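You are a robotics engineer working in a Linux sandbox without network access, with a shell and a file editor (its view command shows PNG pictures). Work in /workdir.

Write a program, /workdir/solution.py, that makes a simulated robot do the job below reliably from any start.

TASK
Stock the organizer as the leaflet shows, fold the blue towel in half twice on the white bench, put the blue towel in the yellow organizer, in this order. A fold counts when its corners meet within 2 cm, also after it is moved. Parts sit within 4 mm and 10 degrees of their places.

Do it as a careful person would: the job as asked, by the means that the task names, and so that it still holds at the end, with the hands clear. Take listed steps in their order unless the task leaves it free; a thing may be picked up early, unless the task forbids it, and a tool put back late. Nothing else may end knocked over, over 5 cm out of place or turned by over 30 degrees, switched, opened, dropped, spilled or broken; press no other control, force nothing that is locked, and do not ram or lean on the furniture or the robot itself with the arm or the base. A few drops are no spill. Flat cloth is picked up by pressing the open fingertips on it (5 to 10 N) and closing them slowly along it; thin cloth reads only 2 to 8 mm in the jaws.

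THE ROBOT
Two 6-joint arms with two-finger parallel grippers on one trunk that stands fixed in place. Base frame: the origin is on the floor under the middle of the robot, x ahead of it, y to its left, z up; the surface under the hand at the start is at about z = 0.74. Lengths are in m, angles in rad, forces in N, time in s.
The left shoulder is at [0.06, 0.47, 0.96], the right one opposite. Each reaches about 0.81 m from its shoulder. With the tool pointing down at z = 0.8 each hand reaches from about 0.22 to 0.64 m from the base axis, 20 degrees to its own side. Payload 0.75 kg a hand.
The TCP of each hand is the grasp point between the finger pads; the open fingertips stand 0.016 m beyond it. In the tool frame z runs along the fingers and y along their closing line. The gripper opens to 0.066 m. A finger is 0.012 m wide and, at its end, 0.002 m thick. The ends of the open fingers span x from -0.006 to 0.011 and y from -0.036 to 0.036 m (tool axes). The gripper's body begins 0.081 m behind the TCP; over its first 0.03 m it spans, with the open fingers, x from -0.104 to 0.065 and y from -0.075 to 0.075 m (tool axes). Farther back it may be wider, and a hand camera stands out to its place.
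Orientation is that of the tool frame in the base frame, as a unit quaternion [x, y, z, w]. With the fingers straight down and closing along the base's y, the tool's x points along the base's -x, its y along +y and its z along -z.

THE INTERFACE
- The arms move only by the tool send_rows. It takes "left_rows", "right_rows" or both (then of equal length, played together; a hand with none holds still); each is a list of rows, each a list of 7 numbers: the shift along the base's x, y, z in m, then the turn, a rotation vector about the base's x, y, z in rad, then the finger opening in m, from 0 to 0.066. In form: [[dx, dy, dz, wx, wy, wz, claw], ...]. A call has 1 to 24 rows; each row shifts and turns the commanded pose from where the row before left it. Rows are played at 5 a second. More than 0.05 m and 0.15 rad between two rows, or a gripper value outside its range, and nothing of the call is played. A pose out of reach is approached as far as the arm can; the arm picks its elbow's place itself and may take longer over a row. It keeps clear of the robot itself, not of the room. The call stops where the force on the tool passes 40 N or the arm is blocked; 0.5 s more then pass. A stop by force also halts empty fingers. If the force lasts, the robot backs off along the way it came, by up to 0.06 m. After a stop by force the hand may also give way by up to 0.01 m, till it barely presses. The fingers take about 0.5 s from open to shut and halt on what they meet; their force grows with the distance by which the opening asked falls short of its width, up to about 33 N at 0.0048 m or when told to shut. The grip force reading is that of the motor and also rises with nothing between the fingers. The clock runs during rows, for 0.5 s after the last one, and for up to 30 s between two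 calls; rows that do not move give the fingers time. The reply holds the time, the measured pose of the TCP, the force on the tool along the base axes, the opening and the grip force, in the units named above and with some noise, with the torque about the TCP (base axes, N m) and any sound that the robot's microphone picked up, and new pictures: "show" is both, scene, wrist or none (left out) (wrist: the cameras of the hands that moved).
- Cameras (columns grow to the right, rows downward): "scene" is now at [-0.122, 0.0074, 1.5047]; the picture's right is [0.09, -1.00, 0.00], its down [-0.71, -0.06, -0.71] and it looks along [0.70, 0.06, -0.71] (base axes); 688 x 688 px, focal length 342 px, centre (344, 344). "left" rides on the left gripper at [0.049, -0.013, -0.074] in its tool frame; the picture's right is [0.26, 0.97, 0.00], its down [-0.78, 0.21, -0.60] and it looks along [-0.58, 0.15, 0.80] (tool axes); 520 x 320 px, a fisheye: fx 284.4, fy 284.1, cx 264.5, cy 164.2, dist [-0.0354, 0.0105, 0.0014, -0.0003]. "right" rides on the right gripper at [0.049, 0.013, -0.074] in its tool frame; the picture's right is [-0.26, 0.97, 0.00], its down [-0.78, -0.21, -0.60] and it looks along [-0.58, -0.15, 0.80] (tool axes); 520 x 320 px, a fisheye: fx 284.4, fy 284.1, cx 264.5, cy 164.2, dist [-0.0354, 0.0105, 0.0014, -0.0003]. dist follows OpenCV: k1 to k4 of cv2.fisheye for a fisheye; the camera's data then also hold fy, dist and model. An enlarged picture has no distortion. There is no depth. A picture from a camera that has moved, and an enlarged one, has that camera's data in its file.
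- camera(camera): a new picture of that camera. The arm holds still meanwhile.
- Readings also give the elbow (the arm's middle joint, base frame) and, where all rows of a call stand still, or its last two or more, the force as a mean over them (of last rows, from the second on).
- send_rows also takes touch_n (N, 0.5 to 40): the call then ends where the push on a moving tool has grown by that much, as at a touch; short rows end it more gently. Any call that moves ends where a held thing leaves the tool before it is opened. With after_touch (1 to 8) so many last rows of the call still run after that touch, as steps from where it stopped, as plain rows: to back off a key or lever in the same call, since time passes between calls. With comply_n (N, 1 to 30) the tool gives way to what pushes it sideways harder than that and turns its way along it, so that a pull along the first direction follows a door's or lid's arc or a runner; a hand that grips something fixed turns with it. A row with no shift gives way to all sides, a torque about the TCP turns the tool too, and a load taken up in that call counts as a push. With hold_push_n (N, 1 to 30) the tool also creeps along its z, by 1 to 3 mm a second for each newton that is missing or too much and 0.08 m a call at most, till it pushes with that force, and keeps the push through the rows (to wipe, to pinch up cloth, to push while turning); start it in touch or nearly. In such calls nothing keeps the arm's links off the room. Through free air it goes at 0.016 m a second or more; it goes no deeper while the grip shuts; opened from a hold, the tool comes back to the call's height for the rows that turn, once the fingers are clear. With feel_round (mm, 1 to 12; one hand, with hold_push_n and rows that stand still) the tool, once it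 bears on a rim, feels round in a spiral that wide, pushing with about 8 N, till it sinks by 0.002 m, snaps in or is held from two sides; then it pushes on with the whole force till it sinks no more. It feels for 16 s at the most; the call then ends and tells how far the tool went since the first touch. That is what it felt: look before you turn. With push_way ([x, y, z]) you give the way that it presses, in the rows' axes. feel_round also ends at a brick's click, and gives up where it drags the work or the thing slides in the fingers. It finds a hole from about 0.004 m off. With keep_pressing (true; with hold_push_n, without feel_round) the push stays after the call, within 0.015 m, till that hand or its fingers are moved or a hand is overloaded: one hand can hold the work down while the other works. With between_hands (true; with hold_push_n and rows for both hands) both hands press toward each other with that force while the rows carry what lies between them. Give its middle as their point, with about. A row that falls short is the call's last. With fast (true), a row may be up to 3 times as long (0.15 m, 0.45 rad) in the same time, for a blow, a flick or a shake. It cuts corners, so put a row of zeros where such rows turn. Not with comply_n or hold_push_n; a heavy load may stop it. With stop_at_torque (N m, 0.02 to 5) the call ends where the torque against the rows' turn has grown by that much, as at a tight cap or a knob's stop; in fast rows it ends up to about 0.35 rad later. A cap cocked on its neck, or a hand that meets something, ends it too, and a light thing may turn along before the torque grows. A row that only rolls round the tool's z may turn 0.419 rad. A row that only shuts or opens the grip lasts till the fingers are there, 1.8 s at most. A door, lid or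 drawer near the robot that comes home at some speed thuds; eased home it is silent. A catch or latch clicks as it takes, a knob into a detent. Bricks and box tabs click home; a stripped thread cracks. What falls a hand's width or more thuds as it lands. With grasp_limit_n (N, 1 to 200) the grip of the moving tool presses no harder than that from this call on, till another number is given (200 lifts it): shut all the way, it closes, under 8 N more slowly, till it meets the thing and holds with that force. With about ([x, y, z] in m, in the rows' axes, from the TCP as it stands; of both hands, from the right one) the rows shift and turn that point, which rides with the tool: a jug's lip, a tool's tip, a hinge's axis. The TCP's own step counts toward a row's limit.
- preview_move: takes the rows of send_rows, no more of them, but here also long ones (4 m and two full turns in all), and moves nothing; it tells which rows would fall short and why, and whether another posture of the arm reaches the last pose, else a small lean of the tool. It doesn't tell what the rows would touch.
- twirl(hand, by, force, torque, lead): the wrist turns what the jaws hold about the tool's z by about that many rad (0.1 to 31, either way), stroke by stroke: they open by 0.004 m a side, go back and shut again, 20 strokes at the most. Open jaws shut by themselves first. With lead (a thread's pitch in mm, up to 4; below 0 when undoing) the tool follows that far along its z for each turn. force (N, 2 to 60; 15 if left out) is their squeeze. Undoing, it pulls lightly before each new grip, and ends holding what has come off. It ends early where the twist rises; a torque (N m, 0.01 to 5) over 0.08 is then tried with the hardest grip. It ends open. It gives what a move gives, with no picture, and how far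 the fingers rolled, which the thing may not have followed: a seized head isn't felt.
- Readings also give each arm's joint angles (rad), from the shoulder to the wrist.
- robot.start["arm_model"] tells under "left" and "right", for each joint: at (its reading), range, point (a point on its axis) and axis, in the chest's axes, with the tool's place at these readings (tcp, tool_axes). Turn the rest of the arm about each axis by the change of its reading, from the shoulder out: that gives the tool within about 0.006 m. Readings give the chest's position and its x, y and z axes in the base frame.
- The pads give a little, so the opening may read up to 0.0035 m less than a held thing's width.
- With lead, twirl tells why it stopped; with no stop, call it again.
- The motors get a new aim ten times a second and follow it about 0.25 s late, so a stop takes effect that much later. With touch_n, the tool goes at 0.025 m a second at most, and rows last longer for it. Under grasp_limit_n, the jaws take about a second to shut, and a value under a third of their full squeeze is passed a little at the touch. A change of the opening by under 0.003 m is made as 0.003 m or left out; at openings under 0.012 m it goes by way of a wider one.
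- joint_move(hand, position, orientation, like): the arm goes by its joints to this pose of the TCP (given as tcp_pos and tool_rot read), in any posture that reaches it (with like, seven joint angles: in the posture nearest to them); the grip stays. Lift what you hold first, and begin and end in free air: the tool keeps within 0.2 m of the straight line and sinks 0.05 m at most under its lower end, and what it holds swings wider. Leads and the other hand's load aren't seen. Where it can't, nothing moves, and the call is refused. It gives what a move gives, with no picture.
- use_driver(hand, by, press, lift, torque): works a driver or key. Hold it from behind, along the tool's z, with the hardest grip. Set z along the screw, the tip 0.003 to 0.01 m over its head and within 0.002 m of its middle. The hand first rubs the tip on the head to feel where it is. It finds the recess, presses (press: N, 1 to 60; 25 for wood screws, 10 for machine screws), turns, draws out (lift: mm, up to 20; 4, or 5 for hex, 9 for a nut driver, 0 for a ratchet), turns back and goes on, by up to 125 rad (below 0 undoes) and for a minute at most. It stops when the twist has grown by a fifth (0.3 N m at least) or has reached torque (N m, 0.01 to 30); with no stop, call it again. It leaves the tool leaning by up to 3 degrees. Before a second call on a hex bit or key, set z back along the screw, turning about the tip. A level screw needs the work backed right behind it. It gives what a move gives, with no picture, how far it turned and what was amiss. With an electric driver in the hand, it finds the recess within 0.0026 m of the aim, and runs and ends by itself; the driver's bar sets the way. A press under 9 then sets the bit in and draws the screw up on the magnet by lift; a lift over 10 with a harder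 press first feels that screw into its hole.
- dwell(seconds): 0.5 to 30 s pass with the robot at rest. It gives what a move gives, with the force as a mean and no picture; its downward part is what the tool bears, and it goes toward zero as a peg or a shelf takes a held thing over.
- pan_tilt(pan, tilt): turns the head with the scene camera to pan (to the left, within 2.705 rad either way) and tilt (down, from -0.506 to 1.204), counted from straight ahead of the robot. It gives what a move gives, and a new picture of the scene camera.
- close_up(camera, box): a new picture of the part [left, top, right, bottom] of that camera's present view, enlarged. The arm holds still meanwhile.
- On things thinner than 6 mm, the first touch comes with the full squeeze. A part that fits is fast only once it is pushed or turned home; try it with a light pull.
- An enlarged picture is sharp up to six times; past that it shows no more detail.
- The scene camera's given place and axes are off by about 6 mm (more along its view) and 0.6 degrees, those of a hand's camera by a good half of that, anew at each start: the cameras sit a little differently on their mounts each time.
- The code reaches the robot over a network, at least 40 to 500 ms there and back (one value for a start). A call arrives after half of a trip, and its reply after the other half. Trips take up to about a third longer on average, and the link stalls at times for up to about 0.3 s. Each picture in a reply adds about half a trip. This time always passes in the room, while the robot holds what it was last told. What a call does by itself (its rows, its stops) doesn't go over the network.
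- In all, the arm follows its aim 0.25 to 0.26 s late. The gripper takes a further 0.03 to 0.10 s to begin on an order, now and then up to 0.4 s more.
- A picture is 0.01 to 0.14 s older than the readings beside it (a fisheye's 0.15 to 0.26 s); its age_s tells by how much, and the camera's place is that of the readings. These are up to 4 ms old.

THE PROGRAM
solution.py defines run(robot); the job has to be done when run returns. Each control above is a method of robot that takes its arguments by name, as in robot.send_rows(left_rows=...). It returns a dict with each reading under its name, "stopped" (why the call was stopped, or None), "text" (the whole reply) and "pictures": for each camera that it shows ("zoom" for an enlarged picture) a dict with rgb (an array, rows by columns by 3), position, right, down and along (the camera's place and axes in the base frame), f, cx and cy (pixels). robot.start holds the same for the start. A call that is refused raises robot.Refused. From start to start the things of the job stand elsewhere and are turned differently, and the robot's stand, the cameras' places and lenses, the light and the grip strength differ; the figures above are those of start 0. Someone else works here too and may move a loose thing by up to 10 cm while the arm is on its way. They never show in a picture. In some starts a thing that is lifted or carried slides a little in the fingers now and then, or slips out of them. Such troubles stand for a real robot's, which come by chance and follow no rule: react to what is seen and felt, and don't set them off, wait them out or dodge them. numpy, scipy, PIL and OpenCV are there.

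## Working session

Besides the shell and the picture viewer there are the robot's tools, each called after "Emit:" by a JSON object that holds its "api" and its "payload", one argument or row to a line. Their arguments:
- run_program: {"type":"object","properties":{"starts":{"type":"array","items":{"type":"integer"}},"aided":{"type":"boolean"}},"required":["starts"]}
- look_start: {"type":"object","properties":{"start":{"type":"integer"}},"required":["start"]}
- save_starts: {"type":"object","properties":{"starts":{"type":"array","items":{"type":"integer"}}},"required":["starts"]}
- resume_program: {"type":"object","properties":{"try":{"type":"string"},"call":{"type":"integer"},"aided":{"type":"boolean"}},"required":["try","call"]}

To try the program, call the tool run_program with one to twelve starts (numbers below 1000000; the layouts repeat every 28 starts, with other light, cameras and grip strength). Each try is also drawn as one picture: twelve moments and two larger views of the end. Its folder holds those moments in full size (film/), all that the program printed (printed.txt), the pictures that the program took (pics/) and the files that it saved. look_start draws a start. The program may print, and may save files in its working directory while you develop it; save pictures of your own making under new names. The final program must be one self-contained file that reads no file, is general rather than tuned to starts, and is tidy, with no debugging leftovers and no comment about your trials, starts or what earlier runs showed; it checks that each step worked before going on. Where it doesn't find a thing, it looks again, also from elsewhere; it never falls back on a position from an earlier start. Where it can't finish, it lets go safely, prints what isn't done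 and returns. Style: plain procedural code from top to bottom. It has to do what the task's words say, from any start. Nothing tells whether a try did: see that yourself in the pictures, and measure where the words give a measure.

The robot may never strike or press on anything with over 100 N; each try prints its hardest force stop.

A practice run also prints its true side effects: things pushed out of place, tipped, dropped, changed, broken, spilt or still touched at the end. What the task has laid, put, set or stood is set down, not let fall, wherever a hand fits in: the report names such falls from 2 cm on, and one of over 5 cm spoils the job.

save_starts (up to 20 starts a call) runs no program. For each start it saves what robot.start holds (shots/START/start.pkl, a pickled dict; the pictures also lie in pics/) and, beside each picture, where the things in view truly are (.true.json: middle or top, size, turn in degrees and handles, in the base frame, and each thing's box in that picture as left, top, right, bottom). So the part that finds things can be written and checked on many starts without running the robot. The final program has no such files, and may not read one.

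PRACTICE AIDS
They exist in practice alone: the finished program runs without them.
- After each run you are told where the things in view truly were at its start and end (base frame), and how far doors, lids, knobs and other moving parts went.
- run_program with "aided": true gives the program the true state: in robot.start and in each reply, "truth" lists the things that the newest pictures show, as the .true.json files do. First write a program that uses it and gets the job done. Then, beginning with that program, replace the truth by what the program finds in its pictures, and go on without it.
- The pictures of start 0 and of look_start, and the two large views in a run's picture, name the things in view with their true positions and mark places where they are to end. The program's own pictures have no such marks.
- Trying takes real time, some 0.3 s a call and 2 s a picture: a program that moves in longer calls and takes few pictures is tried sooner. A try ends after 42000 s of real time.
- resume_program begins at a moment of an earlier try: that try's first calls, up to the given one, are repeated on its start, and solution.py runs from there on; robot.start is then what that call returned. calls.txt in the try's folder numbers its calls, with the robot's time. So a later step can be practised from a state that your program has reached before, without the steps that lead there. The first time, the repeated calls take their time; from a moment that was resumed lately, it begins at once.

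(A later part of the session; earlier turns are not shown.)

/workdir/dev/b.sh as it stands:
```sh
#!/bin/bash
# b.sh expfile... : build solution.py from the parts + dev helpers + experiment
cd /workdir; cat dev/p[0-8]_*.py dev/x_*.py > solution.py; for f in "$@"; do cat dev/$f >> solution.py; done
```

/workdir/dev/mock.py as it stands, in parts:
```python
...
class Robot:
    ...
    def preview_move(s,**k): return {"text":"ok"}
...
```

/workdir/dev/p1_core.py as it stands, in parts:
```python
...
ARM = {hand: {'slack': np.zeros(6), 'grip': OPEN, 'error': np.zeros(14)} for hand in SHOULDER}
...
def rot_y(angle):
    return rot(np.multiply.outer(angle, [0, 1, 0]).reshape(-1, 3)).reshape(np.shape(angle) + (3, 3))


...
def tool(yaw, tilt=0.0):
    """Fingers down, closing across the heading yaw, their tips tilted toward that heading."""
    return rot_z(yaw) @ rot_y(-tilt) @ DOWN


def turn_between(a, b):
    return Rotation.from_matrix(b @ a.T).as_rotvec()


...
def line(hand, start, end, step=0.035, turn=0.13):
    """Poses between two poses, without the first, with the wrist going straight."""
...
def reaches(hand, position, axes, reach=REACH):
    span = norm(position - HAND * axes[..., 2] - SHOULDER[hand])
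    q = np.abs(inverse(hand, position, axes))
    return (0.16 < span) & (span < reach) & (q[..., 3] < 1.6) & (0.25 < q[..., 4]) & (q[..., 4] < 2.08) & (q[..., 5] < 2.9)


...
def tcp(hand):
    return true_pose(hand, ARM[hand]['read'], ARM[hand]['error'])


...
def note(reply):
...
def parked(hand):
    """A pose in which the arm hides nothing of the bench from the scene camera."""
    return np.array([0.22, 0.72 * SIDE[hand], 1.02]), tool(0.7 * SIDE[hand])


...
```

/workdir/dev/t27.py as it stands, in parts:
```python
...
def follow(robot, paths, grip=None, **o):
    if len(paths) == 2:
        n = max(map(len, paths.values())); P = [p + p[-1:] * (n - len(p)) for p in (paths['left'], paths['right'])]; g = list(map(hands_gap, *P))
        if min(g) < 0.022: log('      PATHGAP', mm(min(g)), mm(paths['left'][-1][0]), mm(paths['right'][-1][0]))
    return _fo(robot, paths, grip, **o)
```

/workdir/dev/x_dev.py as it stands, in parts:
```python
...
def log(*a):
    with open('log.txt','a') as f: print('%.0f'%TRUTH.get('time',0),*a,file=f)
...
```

View /workdir/view/a.png

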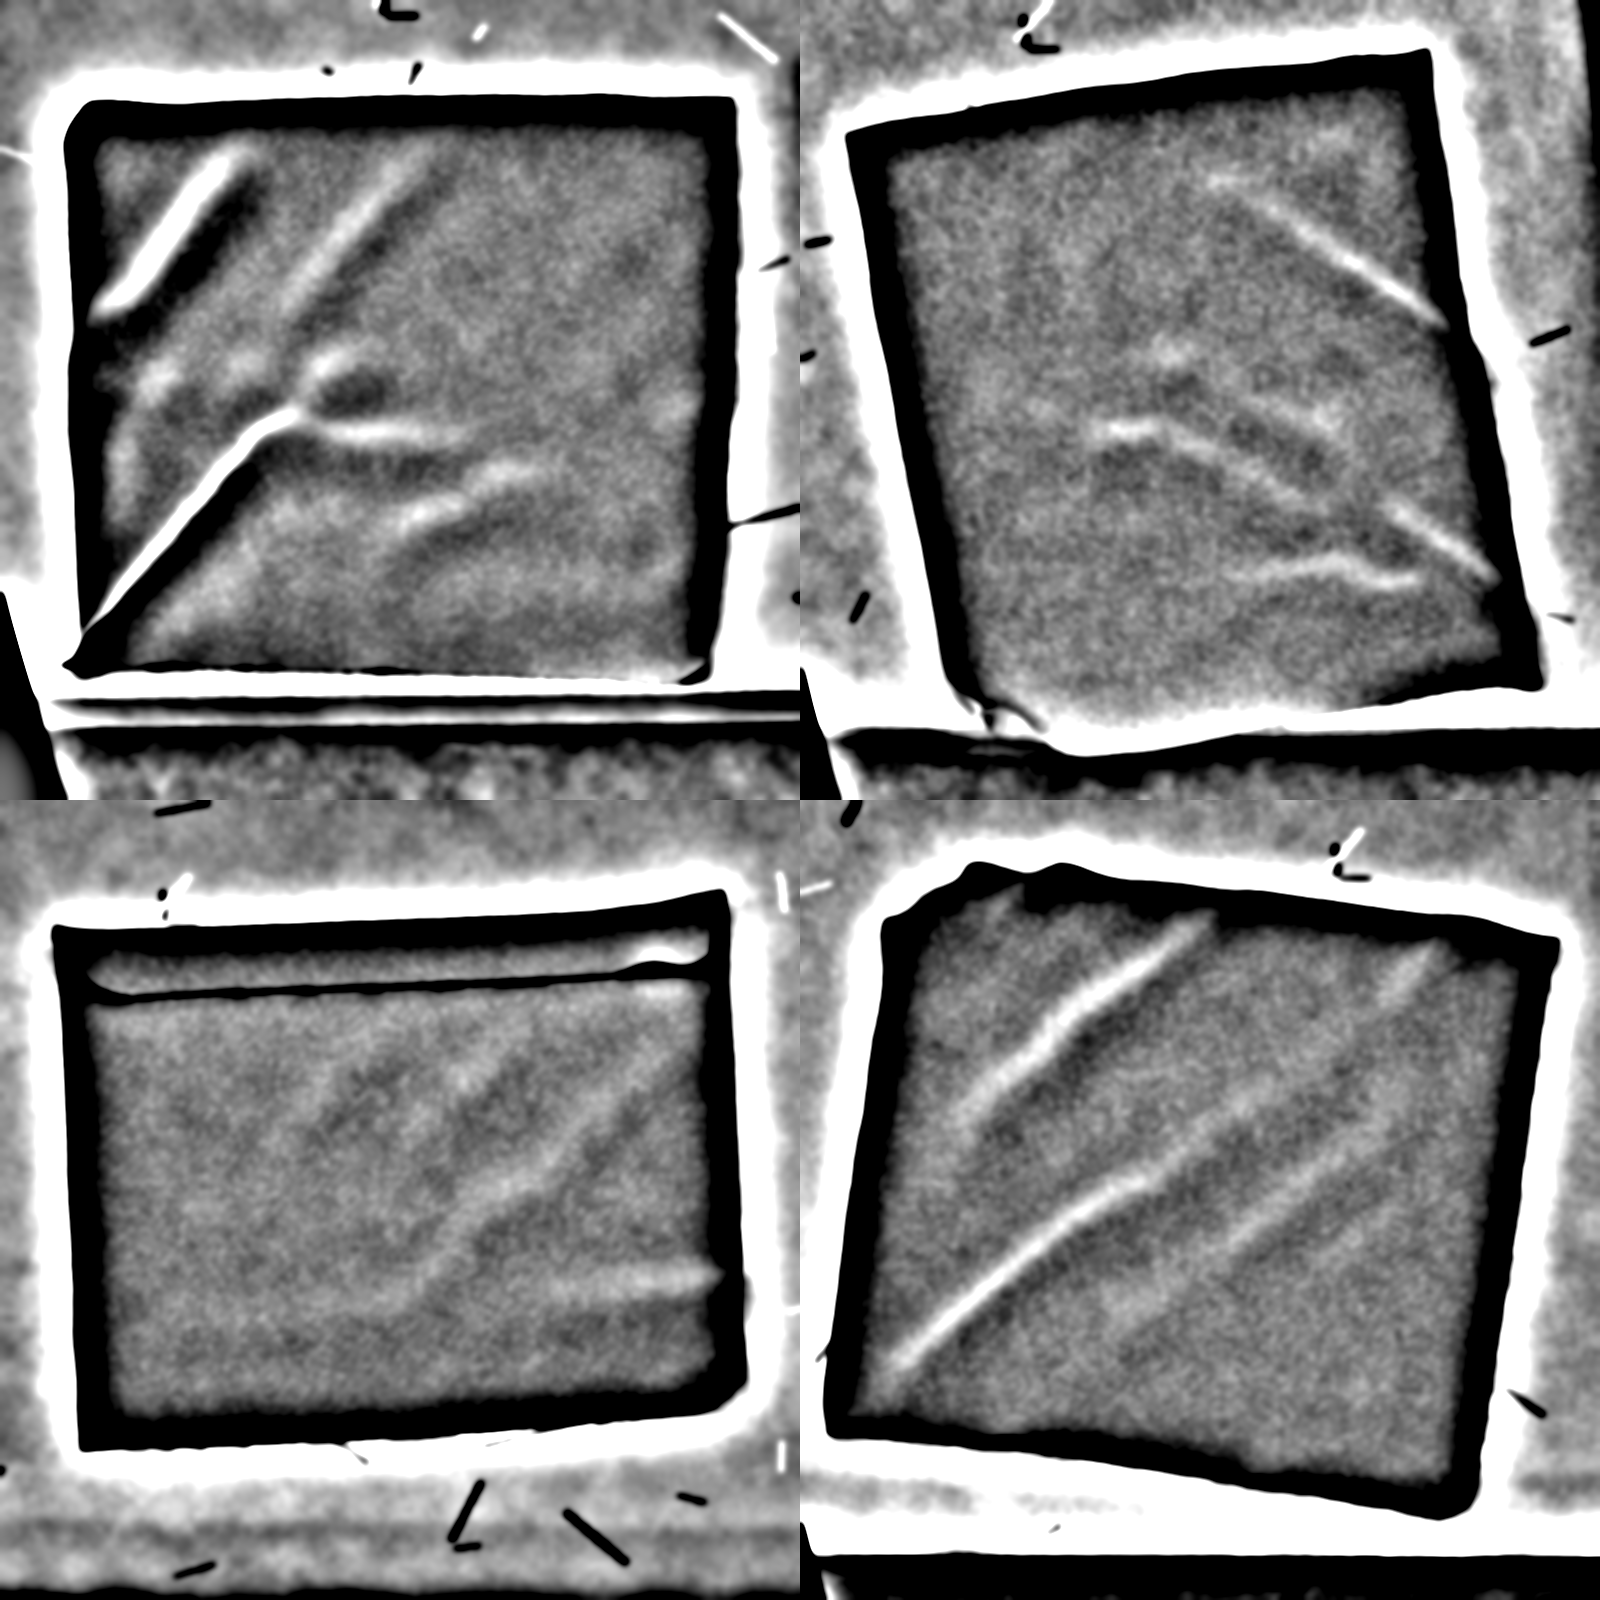

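```bash
cd /workdir
ls runs/082_start1/film | head -20; python3 - <<'E'
import cv2,glob
F=sorted(glob.glob('/workdir/runs/082_start1/film/*'))
im=cv2.imread('/workdir/runs/082_start1/film.png'); print(im.shape)
cv2.imwrite('/workdir/view/a.png',im[im.shape[0]//2:])
E
```

```text
00_0s.png
01_47s.png
02_99s.png
03_130s.png
04_185s.png
05_262s.png
06_361s.png
07_506s.png
08_700s.png
09_818s.png
10_959s.png
11_1111s.png
(1000, 1280, 3)
```

View /workdir/view/a.png

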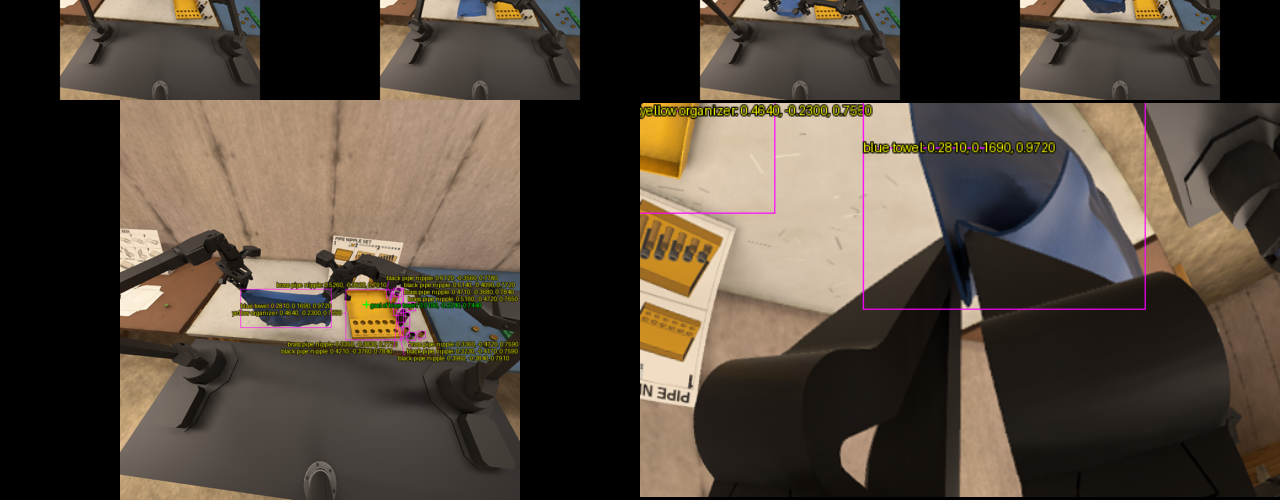

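```bash
cd /workdir && sed -n 1,330p dev/p1_core.py | grep -v '^$' | cut -c1-190
```

```text
import cv2
import numpy as np
from scipy.optimize import least_squares
from scipy.spatial import cKDTree
from scipy.spatial.transform import Rotation
# ---------------------------------------------------------------- the robot and the bench
BENCH = 0.74
SHOULDER = {'left': np.array([0.06, 0.47, 0.96]), 'right': np.array([0.06, -0.47, 0.96])}
SIDE = {'left': 1, 'right': -1}
UPPER_ARM, BEND, FOREARM, HAND = np.hypot(0.0595, 0.3), np.arctan2(0.0595, 0.3), 0.3, 0.1998
REACH = 0.59                 # the farthest that the wrist is sent from the shoulder
TIP = 0.016                  # the fingertips beyond the TCP
OPEN = 0.066
DOWN = np.diag([-1.0, 1.0, -1.0])
UP = np.array([0.0, 0.0, 1.0])
# What is known of each arm (readings, friction state, calibration) and of the scene camera.
ARM = {hand: {'slack': np.zeros(6), 'grip': OPEN, 'error': np.zeros(14)} for hand in SHOULDER}
SCENE = {'error': np.zeros(6)}
class GiveUp(Exception):
    """A step can't be finished."""
# ---------------------------------------------------------------- geometry
def rot(vector):
    return Rotation.from_rotvec(vector).as_matrix()
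def rot_y(angle):
    return rot(np.multiply.outer(angle, [0, 1, 0]).reshape(-1, 3)).reshape(np.shape(angle) + (3, 3))
def rot_z(angle):
    return rot(np.multiply.outer(angle, [0, 0, 1]).reshape(-1, 3)).reshape(np.shape(angle) + (3, 3))
def norm(vectors):
    return np.linalg.norm(vectors, axis=-1)
def unit(vectors):
    return vectors / np.maximum(norm(vectors), 1e-12)[..., None]
def wrap(angle):
    return (angle + np.pi) % (2 * np.pi) - np.pi
def bearing(vector):
    return np.arctan2(vector[1], vector[0])
def heading(angle):
    return np.array([np.cos(angle), np.sin(angle)])
def at(point, z):
    return np.array([point[0], point[1], z])
def tool(yaw, tilt=0.0):
    """Fingers down, closing across the heading yaw, their tips tilted toward that heading."""
    return rot_z(yaw) @ rot_y(-tilt) @ DOWN
def turn_between(a, b):
    return Rotation.from_matrix(b @ a.T).as_rotvec()
def yaw_of(hand, pose):
    """The hand's yaw, counted so that it lies within the wrist's range round the arm's own bearing."""
    outward = bearing(pose[0] - HAND * pose[1][:, 2] - SHOULDER[hand])
    return outward + wrap(bearing(pose[1][:, 1]) - np.pi / 2 - outward)
def line(hand, start, end, step=0.035, turn=0.13):
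    """Poses between two poses, without the first, with the wrist going straight."""
    wrist, swing = start[0] - HAND * start[1][:, 2], yaw_of(hand, end) - yaw_of(hand, start)
    shift, lean = end[0] - HAND * end[1][:, 2] - wrist, turn_between(start[1], rot_z(-swing) @ end[1])
    count = max(1, int(np.ceil(max(norm(end[0] - start[0]) / step, np.hypot(swing, norm(lean)) / turn))))
    shares = np.arange(1, count + 1) / count
    turned = rot_z(swing * shares) @ rot(np.outer(shares, lean)) @ start[1]
    return list(zip(wrist + np.outer(shares, shift) + HAND * turned[..., 2], turned))
# ---------------------------------------------------------------- the arm's model
def forward(hand, q):
    upper = rot_z(q[0]) @ rot_y(q[1])
    fore = upper @ rot_y(q[2])
    axes = fore @ rot_z(q[3]) @ rot_y(q[4]) @ rot_z(q[5])
    return SHOULDER[hand] + upper @ [0.0595, 0, 0.3] + FOREARM * fore[:, 2] + HAND * axes[:, 2], axes
def inverse(hand, position, axes):
    """The joint angles for a pose, or for many."""
    wrist = position - HAND * axes[..., 2] - SHOULDER[hand]
    fold = np.arccos(np.clip((norm(wrist) ** 2 - UPPER_ARM ** 2 - FOREARM ** 2) / (2 * UPPER_ARM * FOREARM), -1, 1))
    waist = np.arctan2(wrist[..., 1], wrist[..., 0])
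    pitch = (np.arctan2(norm(wrist[..., :2]), wrist[..., 2]) + fold
             - np.arctan2(FOREARM * np.sin(fold), UPPER_ARM + FOREARM * np.cos(fold)))
    rest = np.swapaxes(rot_z(waist) @ rot_y(pitch), -1, -2) @ axes
    return np.stack([waist, pitch - fold - BEND, fold + BEND, np.arctan2(rest[..., 1, 2], rest[..., 0, 2]),
                     np.arccos(np.clip(rest[..., 2, 2], -1, 1)), np.arctan2(rest[..., 2, 1], -rest[..., 2, 0])], -1)
def reaches(hand, position, axes, reach=REACH):
    span = norm(position - HAND * axes[..., 2] - SHOULDER[hand])
    q = np.abs(inverse(hand, position, axes))
    return (0.16 < span) & (span < reach) & (q[..., 3] < 1.6) & (0.25 < q[..., 4]) & (q[..., 4] < 2.08) & (q[..., 5] < 2.9)
def joint_error(q, error):
    """How far the joints truly are from their readings: an offset each, and a sag under the arm's weight."""
    upper, fore, hand = np.sin([q[1] + BEND, q[1] + q[2], q[1] + q[2] + q[4]])
    sag = error[12:14] * [(upper + 0.7 * fore + 0.15 * hand) / 1.5 - 0.8, fore + 0.2 * hand - 1]
    return error[:6] + [0, sag[0], sag[1], 0, 0, 0]
def true_pose(hand, read, error):
    q = inverse(hand, *read)
    return forward(hand, q + joint_error(q, error))
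def read_joints(hand, pose):
    """The joint readings at which the tool truly has this pose."""
    q, error = inverse(hand, *pose), ARM[hand]['error']
    return q - joint_error(q - joint_error(q, error), error)
def lead(q, slack):
    """How far the command has to run ahead of the joints, slack being the way (-1 to 1) they last went."""
    out = UPPER_ARM * np.sin(q[1] + BEND) + FOREARM * np.sin(q[1] + q[2]) + HAND * np.sin(q[1] + q[2] + q[4])
    band = np.array([0.002, np.interp(out, [0.3, 0.4, 0.55], [0.013, 0.016, 0.02]), 0.007, 0.002, 0.002, 0.001])
    return slack * band + [0, np.interp(out, [0.35, 0.55], [0, -0.016]), 0, 0, 0, 0]
def tcp(hand):
    return true_pose(hand, ARM[hand]['read'], ARM[hand]['error'])
# ---------------------------------------------------------------- cameras
def given_camera(picture):
    camera = dict(picture, pos=np.array(picture['position']))
    camera['axes'] = np.column_stack([picture['right'], picture['down'], picture['along']])
    return camera
def scene_camera(picture, error):
    camera = given_camera(picture)
    camera.update(pos=camera['pos'] + error[:3], axes=rot(error[3:]) @ camera['axes'])
    return camera
def hand_camera(picture, hand, read, error):
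    camera = given_camera(picture)
    position, axes = true_pose(hand, read, error)
    camera.update(pos=position + axes @ ((camera['pos'] - read[0]) @ read[1] + error[6:9]),
                  axes=axes @ rot(error[9:12]) @ read[1].T @ camera['axes'])
    return camera
def lens(camera, angle):
    return 1 + sum(k * angle ** (2 * i + 2) for i, k in enumerate(camera['dist']))
def project(camera, points):
    local = (points - camera['pos']) @ camera['axes']
    if 'dist' in camera:
        radius = np.maximum(norm(local[..., :2]), 1e-9)
        angle = np.arctan2(radius, local[..., 2])
        scale = angle * lens(camera, angle) / radius
    else:
        scale = 1 / np.maximum(local[..., 2], 1e-6)
    return local[..., :2] * scale[..., None] * [camera['f'], camera.get('fy', camera['f'])] + [camera['cx'], camera['cy']]
def rays(camera, pixels):
    flat = (np.asarray(pixels) - [camera['cx'], camera['cy']]) / [camera['f'], camera.get('fy', camera['f'])]
    depth = np.ones(flat.shape[:-1])
    if 'dist' in camera:
        angle = bent = np.maximum(norm(flat), 1e-9)
        for _ in range(6):
            angle = bent / lens(camera, angle)
        depth = bent / np.tan(angle)
    return unit(np.concatenate([flat, depth[..., None]], -1)) @ camera['axes'].T
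def on_level(origin, directions, z=BENCH):
    return origin + directions * ((z - origin[2]) / np.minimum(directions[..., 2], -0.05))[..., None]
def sample(camera, points, image=None, outside=0):
    """The picture's values where these points (a grid) appear in it."""
    pixels = project(camera, points).astype(np.float32)
    return cv2.remap(camera['rgb'] if image is None else image, pixels[..., 0], pixels[..., 1], cv2.INTER_LINEAR,
                     borderValue=outside)
def level_grid(middle, half, pitch, z=BENCH):
    steps = np.arange(-half, half, pitch)
    return np.stack(np.broadcast_arrays(middle[0] + steps[:, None], middle[1] + steps[None], z), -1)
def box_around(camera, points):
    pixels = project(camera, np.asarray(points))
    size = camera['rgb'].shape[1::-1]
    low, high = np.clip(pixels.min(0), 0, np.subtract(size, 12)), np.clip(pixels.max(0), 12, size)
    return [int(low[0]), int(low[1]), int(max(high[0], low[0] + 12)), int(max(high[1], low[1] + 12))]
def scene_zoom(robot, middle, half):
    """An enlarged picture of the scene camera round a point."""
    camera = scene_camera(SCENE['picture'], SCENE['error'])
    corners = [middle + half * (a * camera['axes'][:, 0] + b * camera['axes'][:, 1]) for a in (-1, 1) for b in (-1, 1)]
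    picture = note(robot.close_up(camera='scene', box=box_around(camera, corners)))['pictures']['zoom']
    return scene_camera(picture, SCENE['error'])
def hand_view(robot, hand):
    """A picture of the hand's camera, once the arm has come to rest."""
    picture = hold_still(robot, hand, [ARM[hand]['grip']], show='wrist')['pictures'][hand]
    return hand_camera(picture, hand, ARM[hand]['read'], ARM[hand]['error'])
def mounted(camera, pose):
    """A hand's camera in the tool's axes."""
    return dict(camera, pos=(camera['pos'] - pose[0]) @ pose[1], axes=pose[1].T @ camera['axes'])
def covered(camera, clouds, margin=0):
    """The pixels that the hulls of these clouds of points cover."""
    mask = np.zeros(camera['rgb'].shape[:2], np.uint8)
    for cloud in clouds:
        cv2.fillConvexPoly(mask, cv2.convexHull(np.clip(project(camera, cloud), -2000, 3000).round().astype(np.int32)), 1)
    return cv2.dilate(mask, np.ones((2 * margin + 1,) * 2))
# ---------------------------------------------------------------- moving
def note(reply):
    for hand, arm in ARM.items():
        if hand + '_tcp_pos' in reply:
            arm['read'] = np.array(reply[hand + '_tcp_pos']), Rotation.from_quat(reply[hand + '_tool_rot']).as_matrix()
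            arm['width'] = reply[hand + '_grip_width']
            arm['force'] = np.array(reply[hand + '_wrist_force'])
    return reply
def send(robot, commands, grips, **options):
    """Plays each hand's list of command poses, the first of which is where its command stands."""
    rows = {hand: [] for hand in commands}
    for k in range(1, len(next(iter(commands.values())))):
        steps = {hand: np.r_[poses[k][0] - poses[k - 1][0], turn_between(poses[k - 1][1], poses[k][1])]
                 for hand, poses in commands.items()}
        parts = int(max(max(norm(s[:3]) / 0.049, norm(s[3:]) / 0.147) for s in steps.values()) / (3 if 'fast' in options else 1)) + 1
        if 'fast' in options and parts > 1: log('      SPLIT row', parts, [mm(s) for s in steps.values()])  #dev
        for hand, step in steps.items():
            rows[hand] += [[*map(float, step / parts), float(grips[hand][k - 1])]] * parts
    count = len(next(iter(rows.values())))
    for first in range(0, count, 24):
        asked = {hand + '_rows': rows[hand][first:first + 24] for hand in rows}
        asked.update({name: value for name, value in options.items() if name != 'show' or first + 24 >= count})
        reply = note(robot.send_rows(**asked))
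        for hand in rows:
            ARM[hand]['grip'] = asked[hand + '_rows'][-1][6]
        if reply['stopped']:
            break
    return reply
def follow(robot, paths, grip=None, **options):
    """Moves each hand through its true poses, with the command leading the joints by their friction."""
    count = max(map(len, paths.values()))
    commands, grips = {}, {}
    for hand, path in paths.items():
        arm = ARM[hand]
        q = inverse(hand, *arm['read'])
        commands[hand] = [forward(hand, q + lead(q, arm['slack']))]
        for pose in path + path[-1:] * (count - len(path)):
            before, q = q, read_joints(hand, pose)
            arm['slack'] = np.clip(arm['slack'] + (q - before) / 0.0015, -1, 1)
            commands[hand].append(forward(hand, q + lead(q, arm['slack'])))
        grips[hand] = np.broadcast_to(arm['grip'] if grip is None else grip, count)
    return send(robot, commands, grips, **options)
def move(robot, hand, position, axes, step=0.035, **options):
    return follow(robot, {hand: line(hand, tcp(hand), (np.array(position, float), axes), step)}, **options)
def move_through(robot, hand, poses, step=0.035, **options):
    path = [tcp(hand)]
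    for pose in poses:
        path += line(hand, path[-1], pose, step)
    return follow(robot, {hand: path[1:]}, **options)
def settle(robot, hand, position, axes, within=0.0015, tries=3):
    """Corrects what is left of a move."""
    for _ in range(tries):
        if norm(tcp(hand)[0] - position) < within:
            break
        move(robot, hand, position, axes)
def hold_still(robot, hand, grips, **options):
    """Rows that move only the fingers."""
    still = [ARM[hand]['read']] * (len(grips) + 1)
    return send(robot, {hand: still}, {hand: grips}, **options)
def parked(hand):
    """A pose in which the arm hides nothing of the bench from the scene camera."""
    return np.array([0.22, 0.72 * SIDE[hand], 1.02]), tool(0.7 * SIDE[hand])
# ---------------------------------------------------------------- calibration on the bench's scratches
def scratches(camera, middle, half):
    """The scratches near a point: for each its ray in the camera's axes, then numbers for its shade and direction."""
    grid = level_grid(middle, half, 0.001)
    colour = cv2.GaussianBlur(sample(camera, grid).astype(np.float32), (0, 0), 0.8) + 1
    grey = colour.mean(2)
```

```bash
cd /workdir && cat dev/p4_slide.py | grep -v '^$' | cut -c1-200; cat dev/x_dev.py | cut -c1-200; cat dev/x_par.py
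```

```text
# ---------------------------------------------------------------- making room on the bench
ASIDE = {'left': (np.array([0.3, 0.6, 0.93]), tool(0.3)), 'right': (np.array([0.27, -0.47, 0.97]), tool(0.3))}
EASY_REACH = 0.56            # a more stretched arm reads its own friction as a high force
SPIN = 0.028                 # pushed this far (m) beside its centre of mass, the organizer turns by 1 rad per m
def cross(a, b):
    return a[..., 0] * b[..., 1] - a[..., 1] * b[..., 0]
def low_tip(axes):
    """The lowest point of the fingertips, in the tool's axes."""
    return np.stack(np.broadcast_arrays(0.002 + 0.006 * np.clip(-axes[..., 2, 0] / 0.1, -1, 1), 0, TIP), -1)
def strain(hand, positions, axes):
    return np.maximum(norm(positions - HAND * axes[..., 2] - SHOULDER[hand]) - EASY_REACH, 0)
def stand_aside(robot):
    """Takes the empty hands out of the scene camera's view of the bench's middle."""
    for _ in range(2):
        paths = {}
        for hand in ARM:
            position, axes = tcp(hand)
            if norm(position - ASIDE[hand][0]) > 0.04 and 'tip' not in ARM[hand]:
                clear = position + max(0.92 - position[2], 0) * (UP - 0.5 * axes[:, 2] * [1, 1, 0]), axes
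                paths[hand] = line(hand, (position, axes), clear, 0.048) + line(hand, clear, ASIDE[hand], 0.048)
        if paths:
            follow(robot, paths)
def leaflet_gap(points):
    behind, aside = np.moveaxis((points[..., :2] - LEAFLET['pose'][:2]) @ rot_z(LEAFLET['pose'][2])[:2, :2], -1, 0)
    return np.maximum(-behind, np.abs(aside) - 0.21)
def organizer_corners(poses=None):
    return on_organizer(HALF_ORGANIZER * [[1, 1], [-1, -1], [1, -1], [-1, 1]], BENCH, poses)[..., :2]
def organizer_weight():
    """The organizer's centre of mass, in its own axes."""
    seated = in_state('seated')
    masses = np.array([0.5] + [140 * nipple['radius'] * nipple['length'] for nipple in seated])
    return masses @ ([(-0.035, 0)] + [nipple['place'] for nipple in seated]) / masses.sum()
def possible_pushes():
    """Pushes with the open fingertips on each side of the organizer. Yields their poses and the organizer's along them."""
    weight, gone = organizer_weight(), np.arange(0, 0.42, 0.003)
    for side in np.arange(4) * np.pi / 2:
        normal, across = heading(side), heading(side + np.pi / 2)
        half = HALF_ORGANIZER @ np.abs(across) - 0.042
        for place in np.r_[np.linspace(-half, half, 9), weight @ across + np.array([-0.012, 0, 0.012])]:
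            yaws = ORGANIZER['pose'][2] + gone * (weight @ across - place) / SPIN
            centres = on_organizer(weight, 0)[:2] + 0.003 * (np.cumsum(heading(yaws + side), 1).T - heading(yaws[0] + side))
            poses = np.column_stack([centres - rot_z(yaws)[:, :2, :2] @ weight, yaws])
            touches = on_organizer(place * across - HALF_ORGANIZER * normal, BENCH + 0.006, poses)
            steps = np.unique(np.searchsorted(np.cumsum(norm(np.diff(touches, axis=0))), np.arange(0, 0.4, 0.014))[:-1])
            for lean in (0.5, 0.8):
                axes = tool(yaws[steps] + side, lean)
                yield touches[steps] - np.einsum('nij,nj->ni', axes, low_tip(axes)), axes, poses[steps]
def best_push(cost):
    """The hand and the path of the push that lowers a cost of the organizer's pose the most, or None."""
    corners, heights = organizer_corners(), widened(height_map(), 0.004)
    room = min(leaflet_gap(corners).min() - 0.005, 0.015), min(bench_margin(corners).min() - 0.003, -0.03)
    best = (cost(ORGANIZER['pose'][None])[0] - 0.012, None)
    for positions, axes, poses in possible_pushes():
        corners, start = organizer_corners(poses), positions[0] - 0.022 * unit(axes[0, :, 2] * [1, 1, 0])
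        doubt = 0.025 * np.abs(poses[:, 2] - poses[0, 2])
        free = (leaflet_gap(corners).min(1) > room[0] + doubt) & (bench_margin(corners).min(1) > room[1] + doubt)
        crowded = max(sunk(heights, gripper_points(OPEN), start, axes[0]), 0)
        for hand in ARM:
            fine = np.cumprod(free & reaches(hand, positions, axes) & reaches(hand, start, axes[0])) > 0
            costs = cost(poses) + doubt + 0.3 * (strain(hand, positions, axes) + crowded) + 10 * ~fine
            if costs.min() < best[0] and leaflet_gap(start - 0.15 * axes[0, :, 2]) > 0.06:
                best = (costs.min(), (hand, [(start, axes[0])] + list(zip(positions, axes))[:np.argmin(costs) + 1], poses[np.argmin(costs)]))
    return best[1]
def find_organizer_again(robot, near):
    stand_aside(robot)
    for half in (0.3, 0.45):
        pose = find_organizer(scene_look(robot, near, half))
        if pose is not None:
            return place_organizer(pose)
    raise GiveUp('the organizer is not to be seen')
def slide_organizer(robot, cost, enough, tries):
    """Pushes the organizer till the cost of its pose is low enough. Returns the poses that it was pushed from."""
    left_behind = []
    for _ in range(tries):
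        push = best_push(cost) if cost(ORGANIZER['pose'][None])[0] > enough else None
        if push is None:
            break
        hand, path, expected = push
        if travel(robot, hand, path[0], height_map(), grip=OPEN):
            left_behind.append(ORGANIZER['pose'])
            follow(robot, {hand: path[1:]})
            log('  pushed', hand, mm(tcp(hand)[0] - path[0][0]), mm(tcp(hand)[0] - path[-1][0]), ARM[hand]['force'])
            position, axes = tcp(hand)
            move(robot, hand, position - 0.025 * axes[:, 2], axes)
        before = ORGANIZER['pose']  #dev
        find_organizer_again(robot, (ORGANIZER['pose'][:2] + expected[:2]) / 2)
        log('  slid', mm(ORGANIZER['pose'] - before), 'of', mm(expected - before), 'now', ORGANIZER['pose'], 'left', mm(organizer_corners()[:, 1].max()))
    return left_behind
def make_room(robot):
    """Slides the organizer to the right, so that both hands reach the free part of the bench. Returns the way back."""
    def cost(poses):
        in_the_way = np.maximum(organizer_corners(poses)[..., 1].max(1) + 0.09, 0)
        too_far = np.maximum(poses[:, 0] + TRAY[0] * np.cos(poses[:, 2]) - 0.57, 0)
        return in_the_way * (1 + np.abs(wrap(4 * poses[:, 2])) / 3) + 0.5 * too_far
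    return slide_organizer(robot, cost, 0.05, 5)[::-1]
def slide_back(robot, way_back):
    """Slides the organizer back through these poses. Tells whether it ends near the last."""
    for goal in way_back:
        def cost(poses):
            return norm(poses[:, :2] - goal[:2]) + 0.12 * np.abs(wrap(poses[:, 2] - goal[2]))
        slide_organizer(robot, cost, 0.03, 4 if goal is way_back[-1] else 1)
    return not way_back or cost(ORGANIZER['pose'][None])[0] < 0.05

import pickle, os, time, json
LOG=[]; TRUTH={}
_note=note
def note(reply):
    if reply.get('truth'):
        for t in reply['truth']:
            if 'nipple' not in t['name'] and 'centre' in t: TRUTH[t['name']]=t
        TRUTH['all']=reply['truth']
    if 'time' in reply: TRUTH['time']=reply['time']
    return _note(reply)
def log(*a):
    with open('log.txt','a') as f: print('%.0f'%TRUTH.get('time',0),*a,file=f)
np.set_printoptions(precision=4,suppress=True,linewidth=200)
def start_no(): return int(os.getcwd().split('start')[-1].split('_')[0])
def cached_calibrate(robot):
    note(robot.start); fn='/workdir/cache/cal%d.pkl'%start_no()
    if os.path.exists(fn):
        follow(robot, {hand: line(hand, tcp(hand), parked(hand), 0.045) for hand in ARM})
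        pic = note(robot.pan_tilt(pan=0.08, tilt=0.85))['pictures']['scene']
        A,S,V=pickle.load(open(fn,'rb')); SCENE.update(S); SCENE['picture']=pic
        for h in ARM: ARM[h]['error']=A[h]['error']; ARM[h]['fingers']=A[h]['fingers']
        return V
    t0=time.time(); V=calibrate(robot); log('cal',time.time()-t0,[len(V[h]) for h in V],SCENE['error'],[ARM[h]['error'] for h in ARM])
    pickle.dump((ARM,SCENE,V),open(fn,'wb')); pickle.dump(TRUTH,open(fn.replace('cal','truth'),'wb'))
    follow(robot, {hand: line(hand, tcp(hand), (tcp(hand)[0]+[0,0,0.1],tool(0)), 0.045) for hand in ARM})
    follow(robot, {hand: line(hand, tcp(hand), parked(hand), 0.045) for hand in ARM})
    return V
def corners(): return np.array(TRUTH['blue towel']['own_corners'])

_send=send
def send(robot,commands,grips,**o):
    t0=TRUTH.get('time',0); r=_send(robot,commands,grips,**o); n=len(next(iter(commands.values())))
    if n<5 and r['time']-t0>5.5 and not o.get('hold_push_n') and not o.get('touch_n'): log('  SLOW %.1f'%(r['time']-t0),r['text'][:260].replace('\n',' | '))
    if r['stopped']: log('  STOP',r['stopped'][11:82],r['left_wrist_force'],r['right_wrist_force'])
    return r
SHOT=[0]
def truth_box():
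    o=TRUTH['yellow organizer']; a=np.radians(o['yaw']+90)
    return {'middle':np.array(o['centre'][:2]),'yaw':a}
KEPT=[0]
def keep(tag,hand,view,nipple,held=None):
    cam={k:v for k,v in view.items() if k not in('colour','classes')}
    pickle.dump(dict(tag=tag,hand=hand,cam=cam,mount=ARM[hand]['camera']|{'rgb':None},pose=tcp(hand),width=ARM[hand]['width'],k=NIPPLES.index(nipple) if False else [n is nipple for n in NIPPLES].index
def log_truth():
    out=[]
    for n in NIPPLES:
        T=[t for t in TRUTH.get('all',[]) if t['name'].startswith(n['kind']) and abs(t['size'][2]-n['length'])<0.003]
        out.append(n['state'][:2]+(':%d/%d'%(1e3*norm(np.array(T[0]['centre'])-n['middle']),T[0]['tilt']) if T and n['middle'] is not None else ''))
    log('TRUTH',*out)
def begin(robot):
    V = cached_calibrate(robot)
    for h in ARM: ARM[h]['camera'] = mounted(hand_view(robot, h), tcp(h))
    WHITE.update(scene=white_of(SCENE['bench']), left=white_of(V['left']), right=white_of(V['right']))
    find_bench([read_view(c, 'scene') for c in SCENE['bench']])
    H = cv2.dilate(ARM['right']['fingers'].astype(np.uint8), np.ones((5, 5)))
    return [read_view(c, 'right', H) for c in V['right']]
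def keep_views(views):
    pickle.dump(dict(views=[{k:v for k,v in w.items() if k not in('colour','classes')}|{'seen':w['colour'][...,3]>0.5} for w in views],nipples=[dict(n) for n in NIPPLES],org=ORGANIZER['pose'],white=di
def experiment(robot): pass
LIMIT=[1e9]
_follow=follow
def follow(robot,paths,grip=None,**o):
    if TRUTH.get('time',0)>LIMIT[0]: LIMIT[0]=1e9; raise GiveUp('time limit')
    return _follow(robot,paths,grip,**o)

VAR = ['']; PAR = {}
def pop():
    Q = json.load(open('/workdir/dev/queue.json'))
    if 'mock' not in os.getcwd(): json.dump(Q[1:], open('/workdir/dev/queue.json', 'w'))
    return Q[int(os.environ.get('V', 0))]
def show(robot, tag):
    outline = look_at_towel(robot); snap(tag); log(tag, spread4(), true_gaps(), box_of(outline)); return outline
```

```bash
cd /workdir && cat > dev/e40.py <<'E'

def run(robot):
    note(robot.start)
    follow(robot, {hand: line(hand, tcp(hand), parked(hand), 0.045) for hand in ARM})
    for hand, ys, yaws in (('left', (0.16, 0.24, 0.28, 0.33), (-2.4, -1.57, -0.8, 0, 0.8, -3.1)), ('right', (-0.03, 0.04), (-0.8, 0, 0.8, 1.57, 2.4))):
        for y in ys:
            for yaw in yaws:
                for pitch in (-0.3, 0, 0.3):
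                    axes = rot_y(pitch) @ tool(yaw); P = [(0.35, 1.12), (0.222, 1.12), (0.222, 1.0), (0.222, 0.9), (0.222, 0.84), (0.222, 0.80), (0.26, 0.775), (0.3, 0.765)]
                    poses = [ARM[hand]['read']] + [(np.array([x, y, z]), axes) for x, z in P]
                    rows = [[*map(float, b[0] - a[0]), *map(float, turn_between(a[1], b[1])), 0.0] for a, b in zip(poses, poses[1:])]
                    try: t = robot.preview_move(**{hand + '_rows': rows})['text']
                    except robot.Refused as e: t = 'REFUSED %s' % e
                    log(hand, y, yaw, pitch, ''.join('01'[int(reaches(hand, *p))] for p in poses[1:]), t.replace('\n', ' | ')[:600])
E
dev/b.sh e40.py
```

```text
(no output)
```

Emit:
{"api": "run_program", "payload": {
  "starts": [1]
}}

```text
start 1: the program ran to its end; ended at 26 s after 103 calls; force stops 0; side effects: none; picture: runs/083_start1/film.png
truly, at the start (base frame, m): yellow organizer middle [0.446, -0.05, 0.755], turned -85.0 degrees; brass pipe nipple middle [0.336, -0.472, 0.759], turned 51.0 degrees; brass pipe nipple middle [0.516, -0.472, 0.765], turned -138.0 degrees; brass pipe nipple middle [0.331, -0.346, 0.772], turned -148.0 degrees; brass pipe nipple middle [0.554, -0.382, 0.778], turned -109.0 degrees; brass pipe nipple middle [0.467, -0.331, 0.784], turned -79.0 degrees; brass pipe nipple middle [0.523, -0.337, 0.791], turned -104.0 degrees; black pipe nipple middle [0.323, -0.417, 0.759], turned 140.0 degrees; black pipe nipple middle [0.461, -0.405, 0.765], turned -107.0 degrees; black pipe nipple middle [0.614, -0.409, 0.772], turned -130.0 degrees; black pipe nipple middle [0.602, -0.286, 0.778], turned -171.0 degrees; black pipe nipple middle [0.404, -0.255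, 0.784], turned 164.0 degrees; black pipe nipple middle [0.399, -0.379, 0.791], turned -154.0 degrees; blue towel middle [0.504, 0.28, 0.757], its own corners [[0.467, 0.289, 0.741], [0.41, 0.219, 0.771], [0.48, 0.223, 0.769], [0.613, 0.371, 0.741]], 29% lying open; white bench top [0.595, 0.115, 0.74], turned -90.0 degrees; yellow organizer top [0.501, -0.045, 0.744], turned -85.0 degrees
truly, at the end (base frame, m): yellow organizer middle [0.446, -0.05, 0.755], turned -85.0 degrees; brass pipe nipple middle [0.336, -0.472, 0.759], turned 51.0 degrees; brass pipe nipple middle [0.516, -0.472, 0.765], turned -138.0 degrees; brass pipe nipple middle [0.331, -0.346, 0.772], turned -148.0 degrees; brass pipe nipple middle [0.554, -0.382, 0.778], turned -109.0 degrees; brass pipe nipple middle [0.467, -0.331, 0.784], turned -79.0 degrees; brass pipe nipple middle [0.523, -0.337, 0.791], turned -104.0 degrees; black pipe nipple middle [0.323, -0.417, 0.759], turned 140.0 degrees; black pipe nipple middle [0.461, -0.405, 0.765], turned -107.0 degrees; black pipe nipple middle [0.614, -0.409, 0.772], turned -130.0 degrees; black pipe nipple middle [0.602, -0.286, 0.778], turned -171.0 degrees; black pipe nipple middle [0.404, -0.255, 0.784], turned 164.0 degrees; black pipe nipple middle [0.399, -0.379, 0.791], turned -154.0 degrees; blue towel middle [0.504, 0.28, 0.757], its own corners [[0.467, 0.289, 0.741], [0.41, 0.219, 0.771], [0.48, 0.223, 0.769], [0.613, 0.371, 0.741]], 29% lying open; white bench top [0.595, 0.115, 0.74], turned -90.0 degrees; yellow organizer top [0.501, -0.045, 0.744], turned -85.0 degrees
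```

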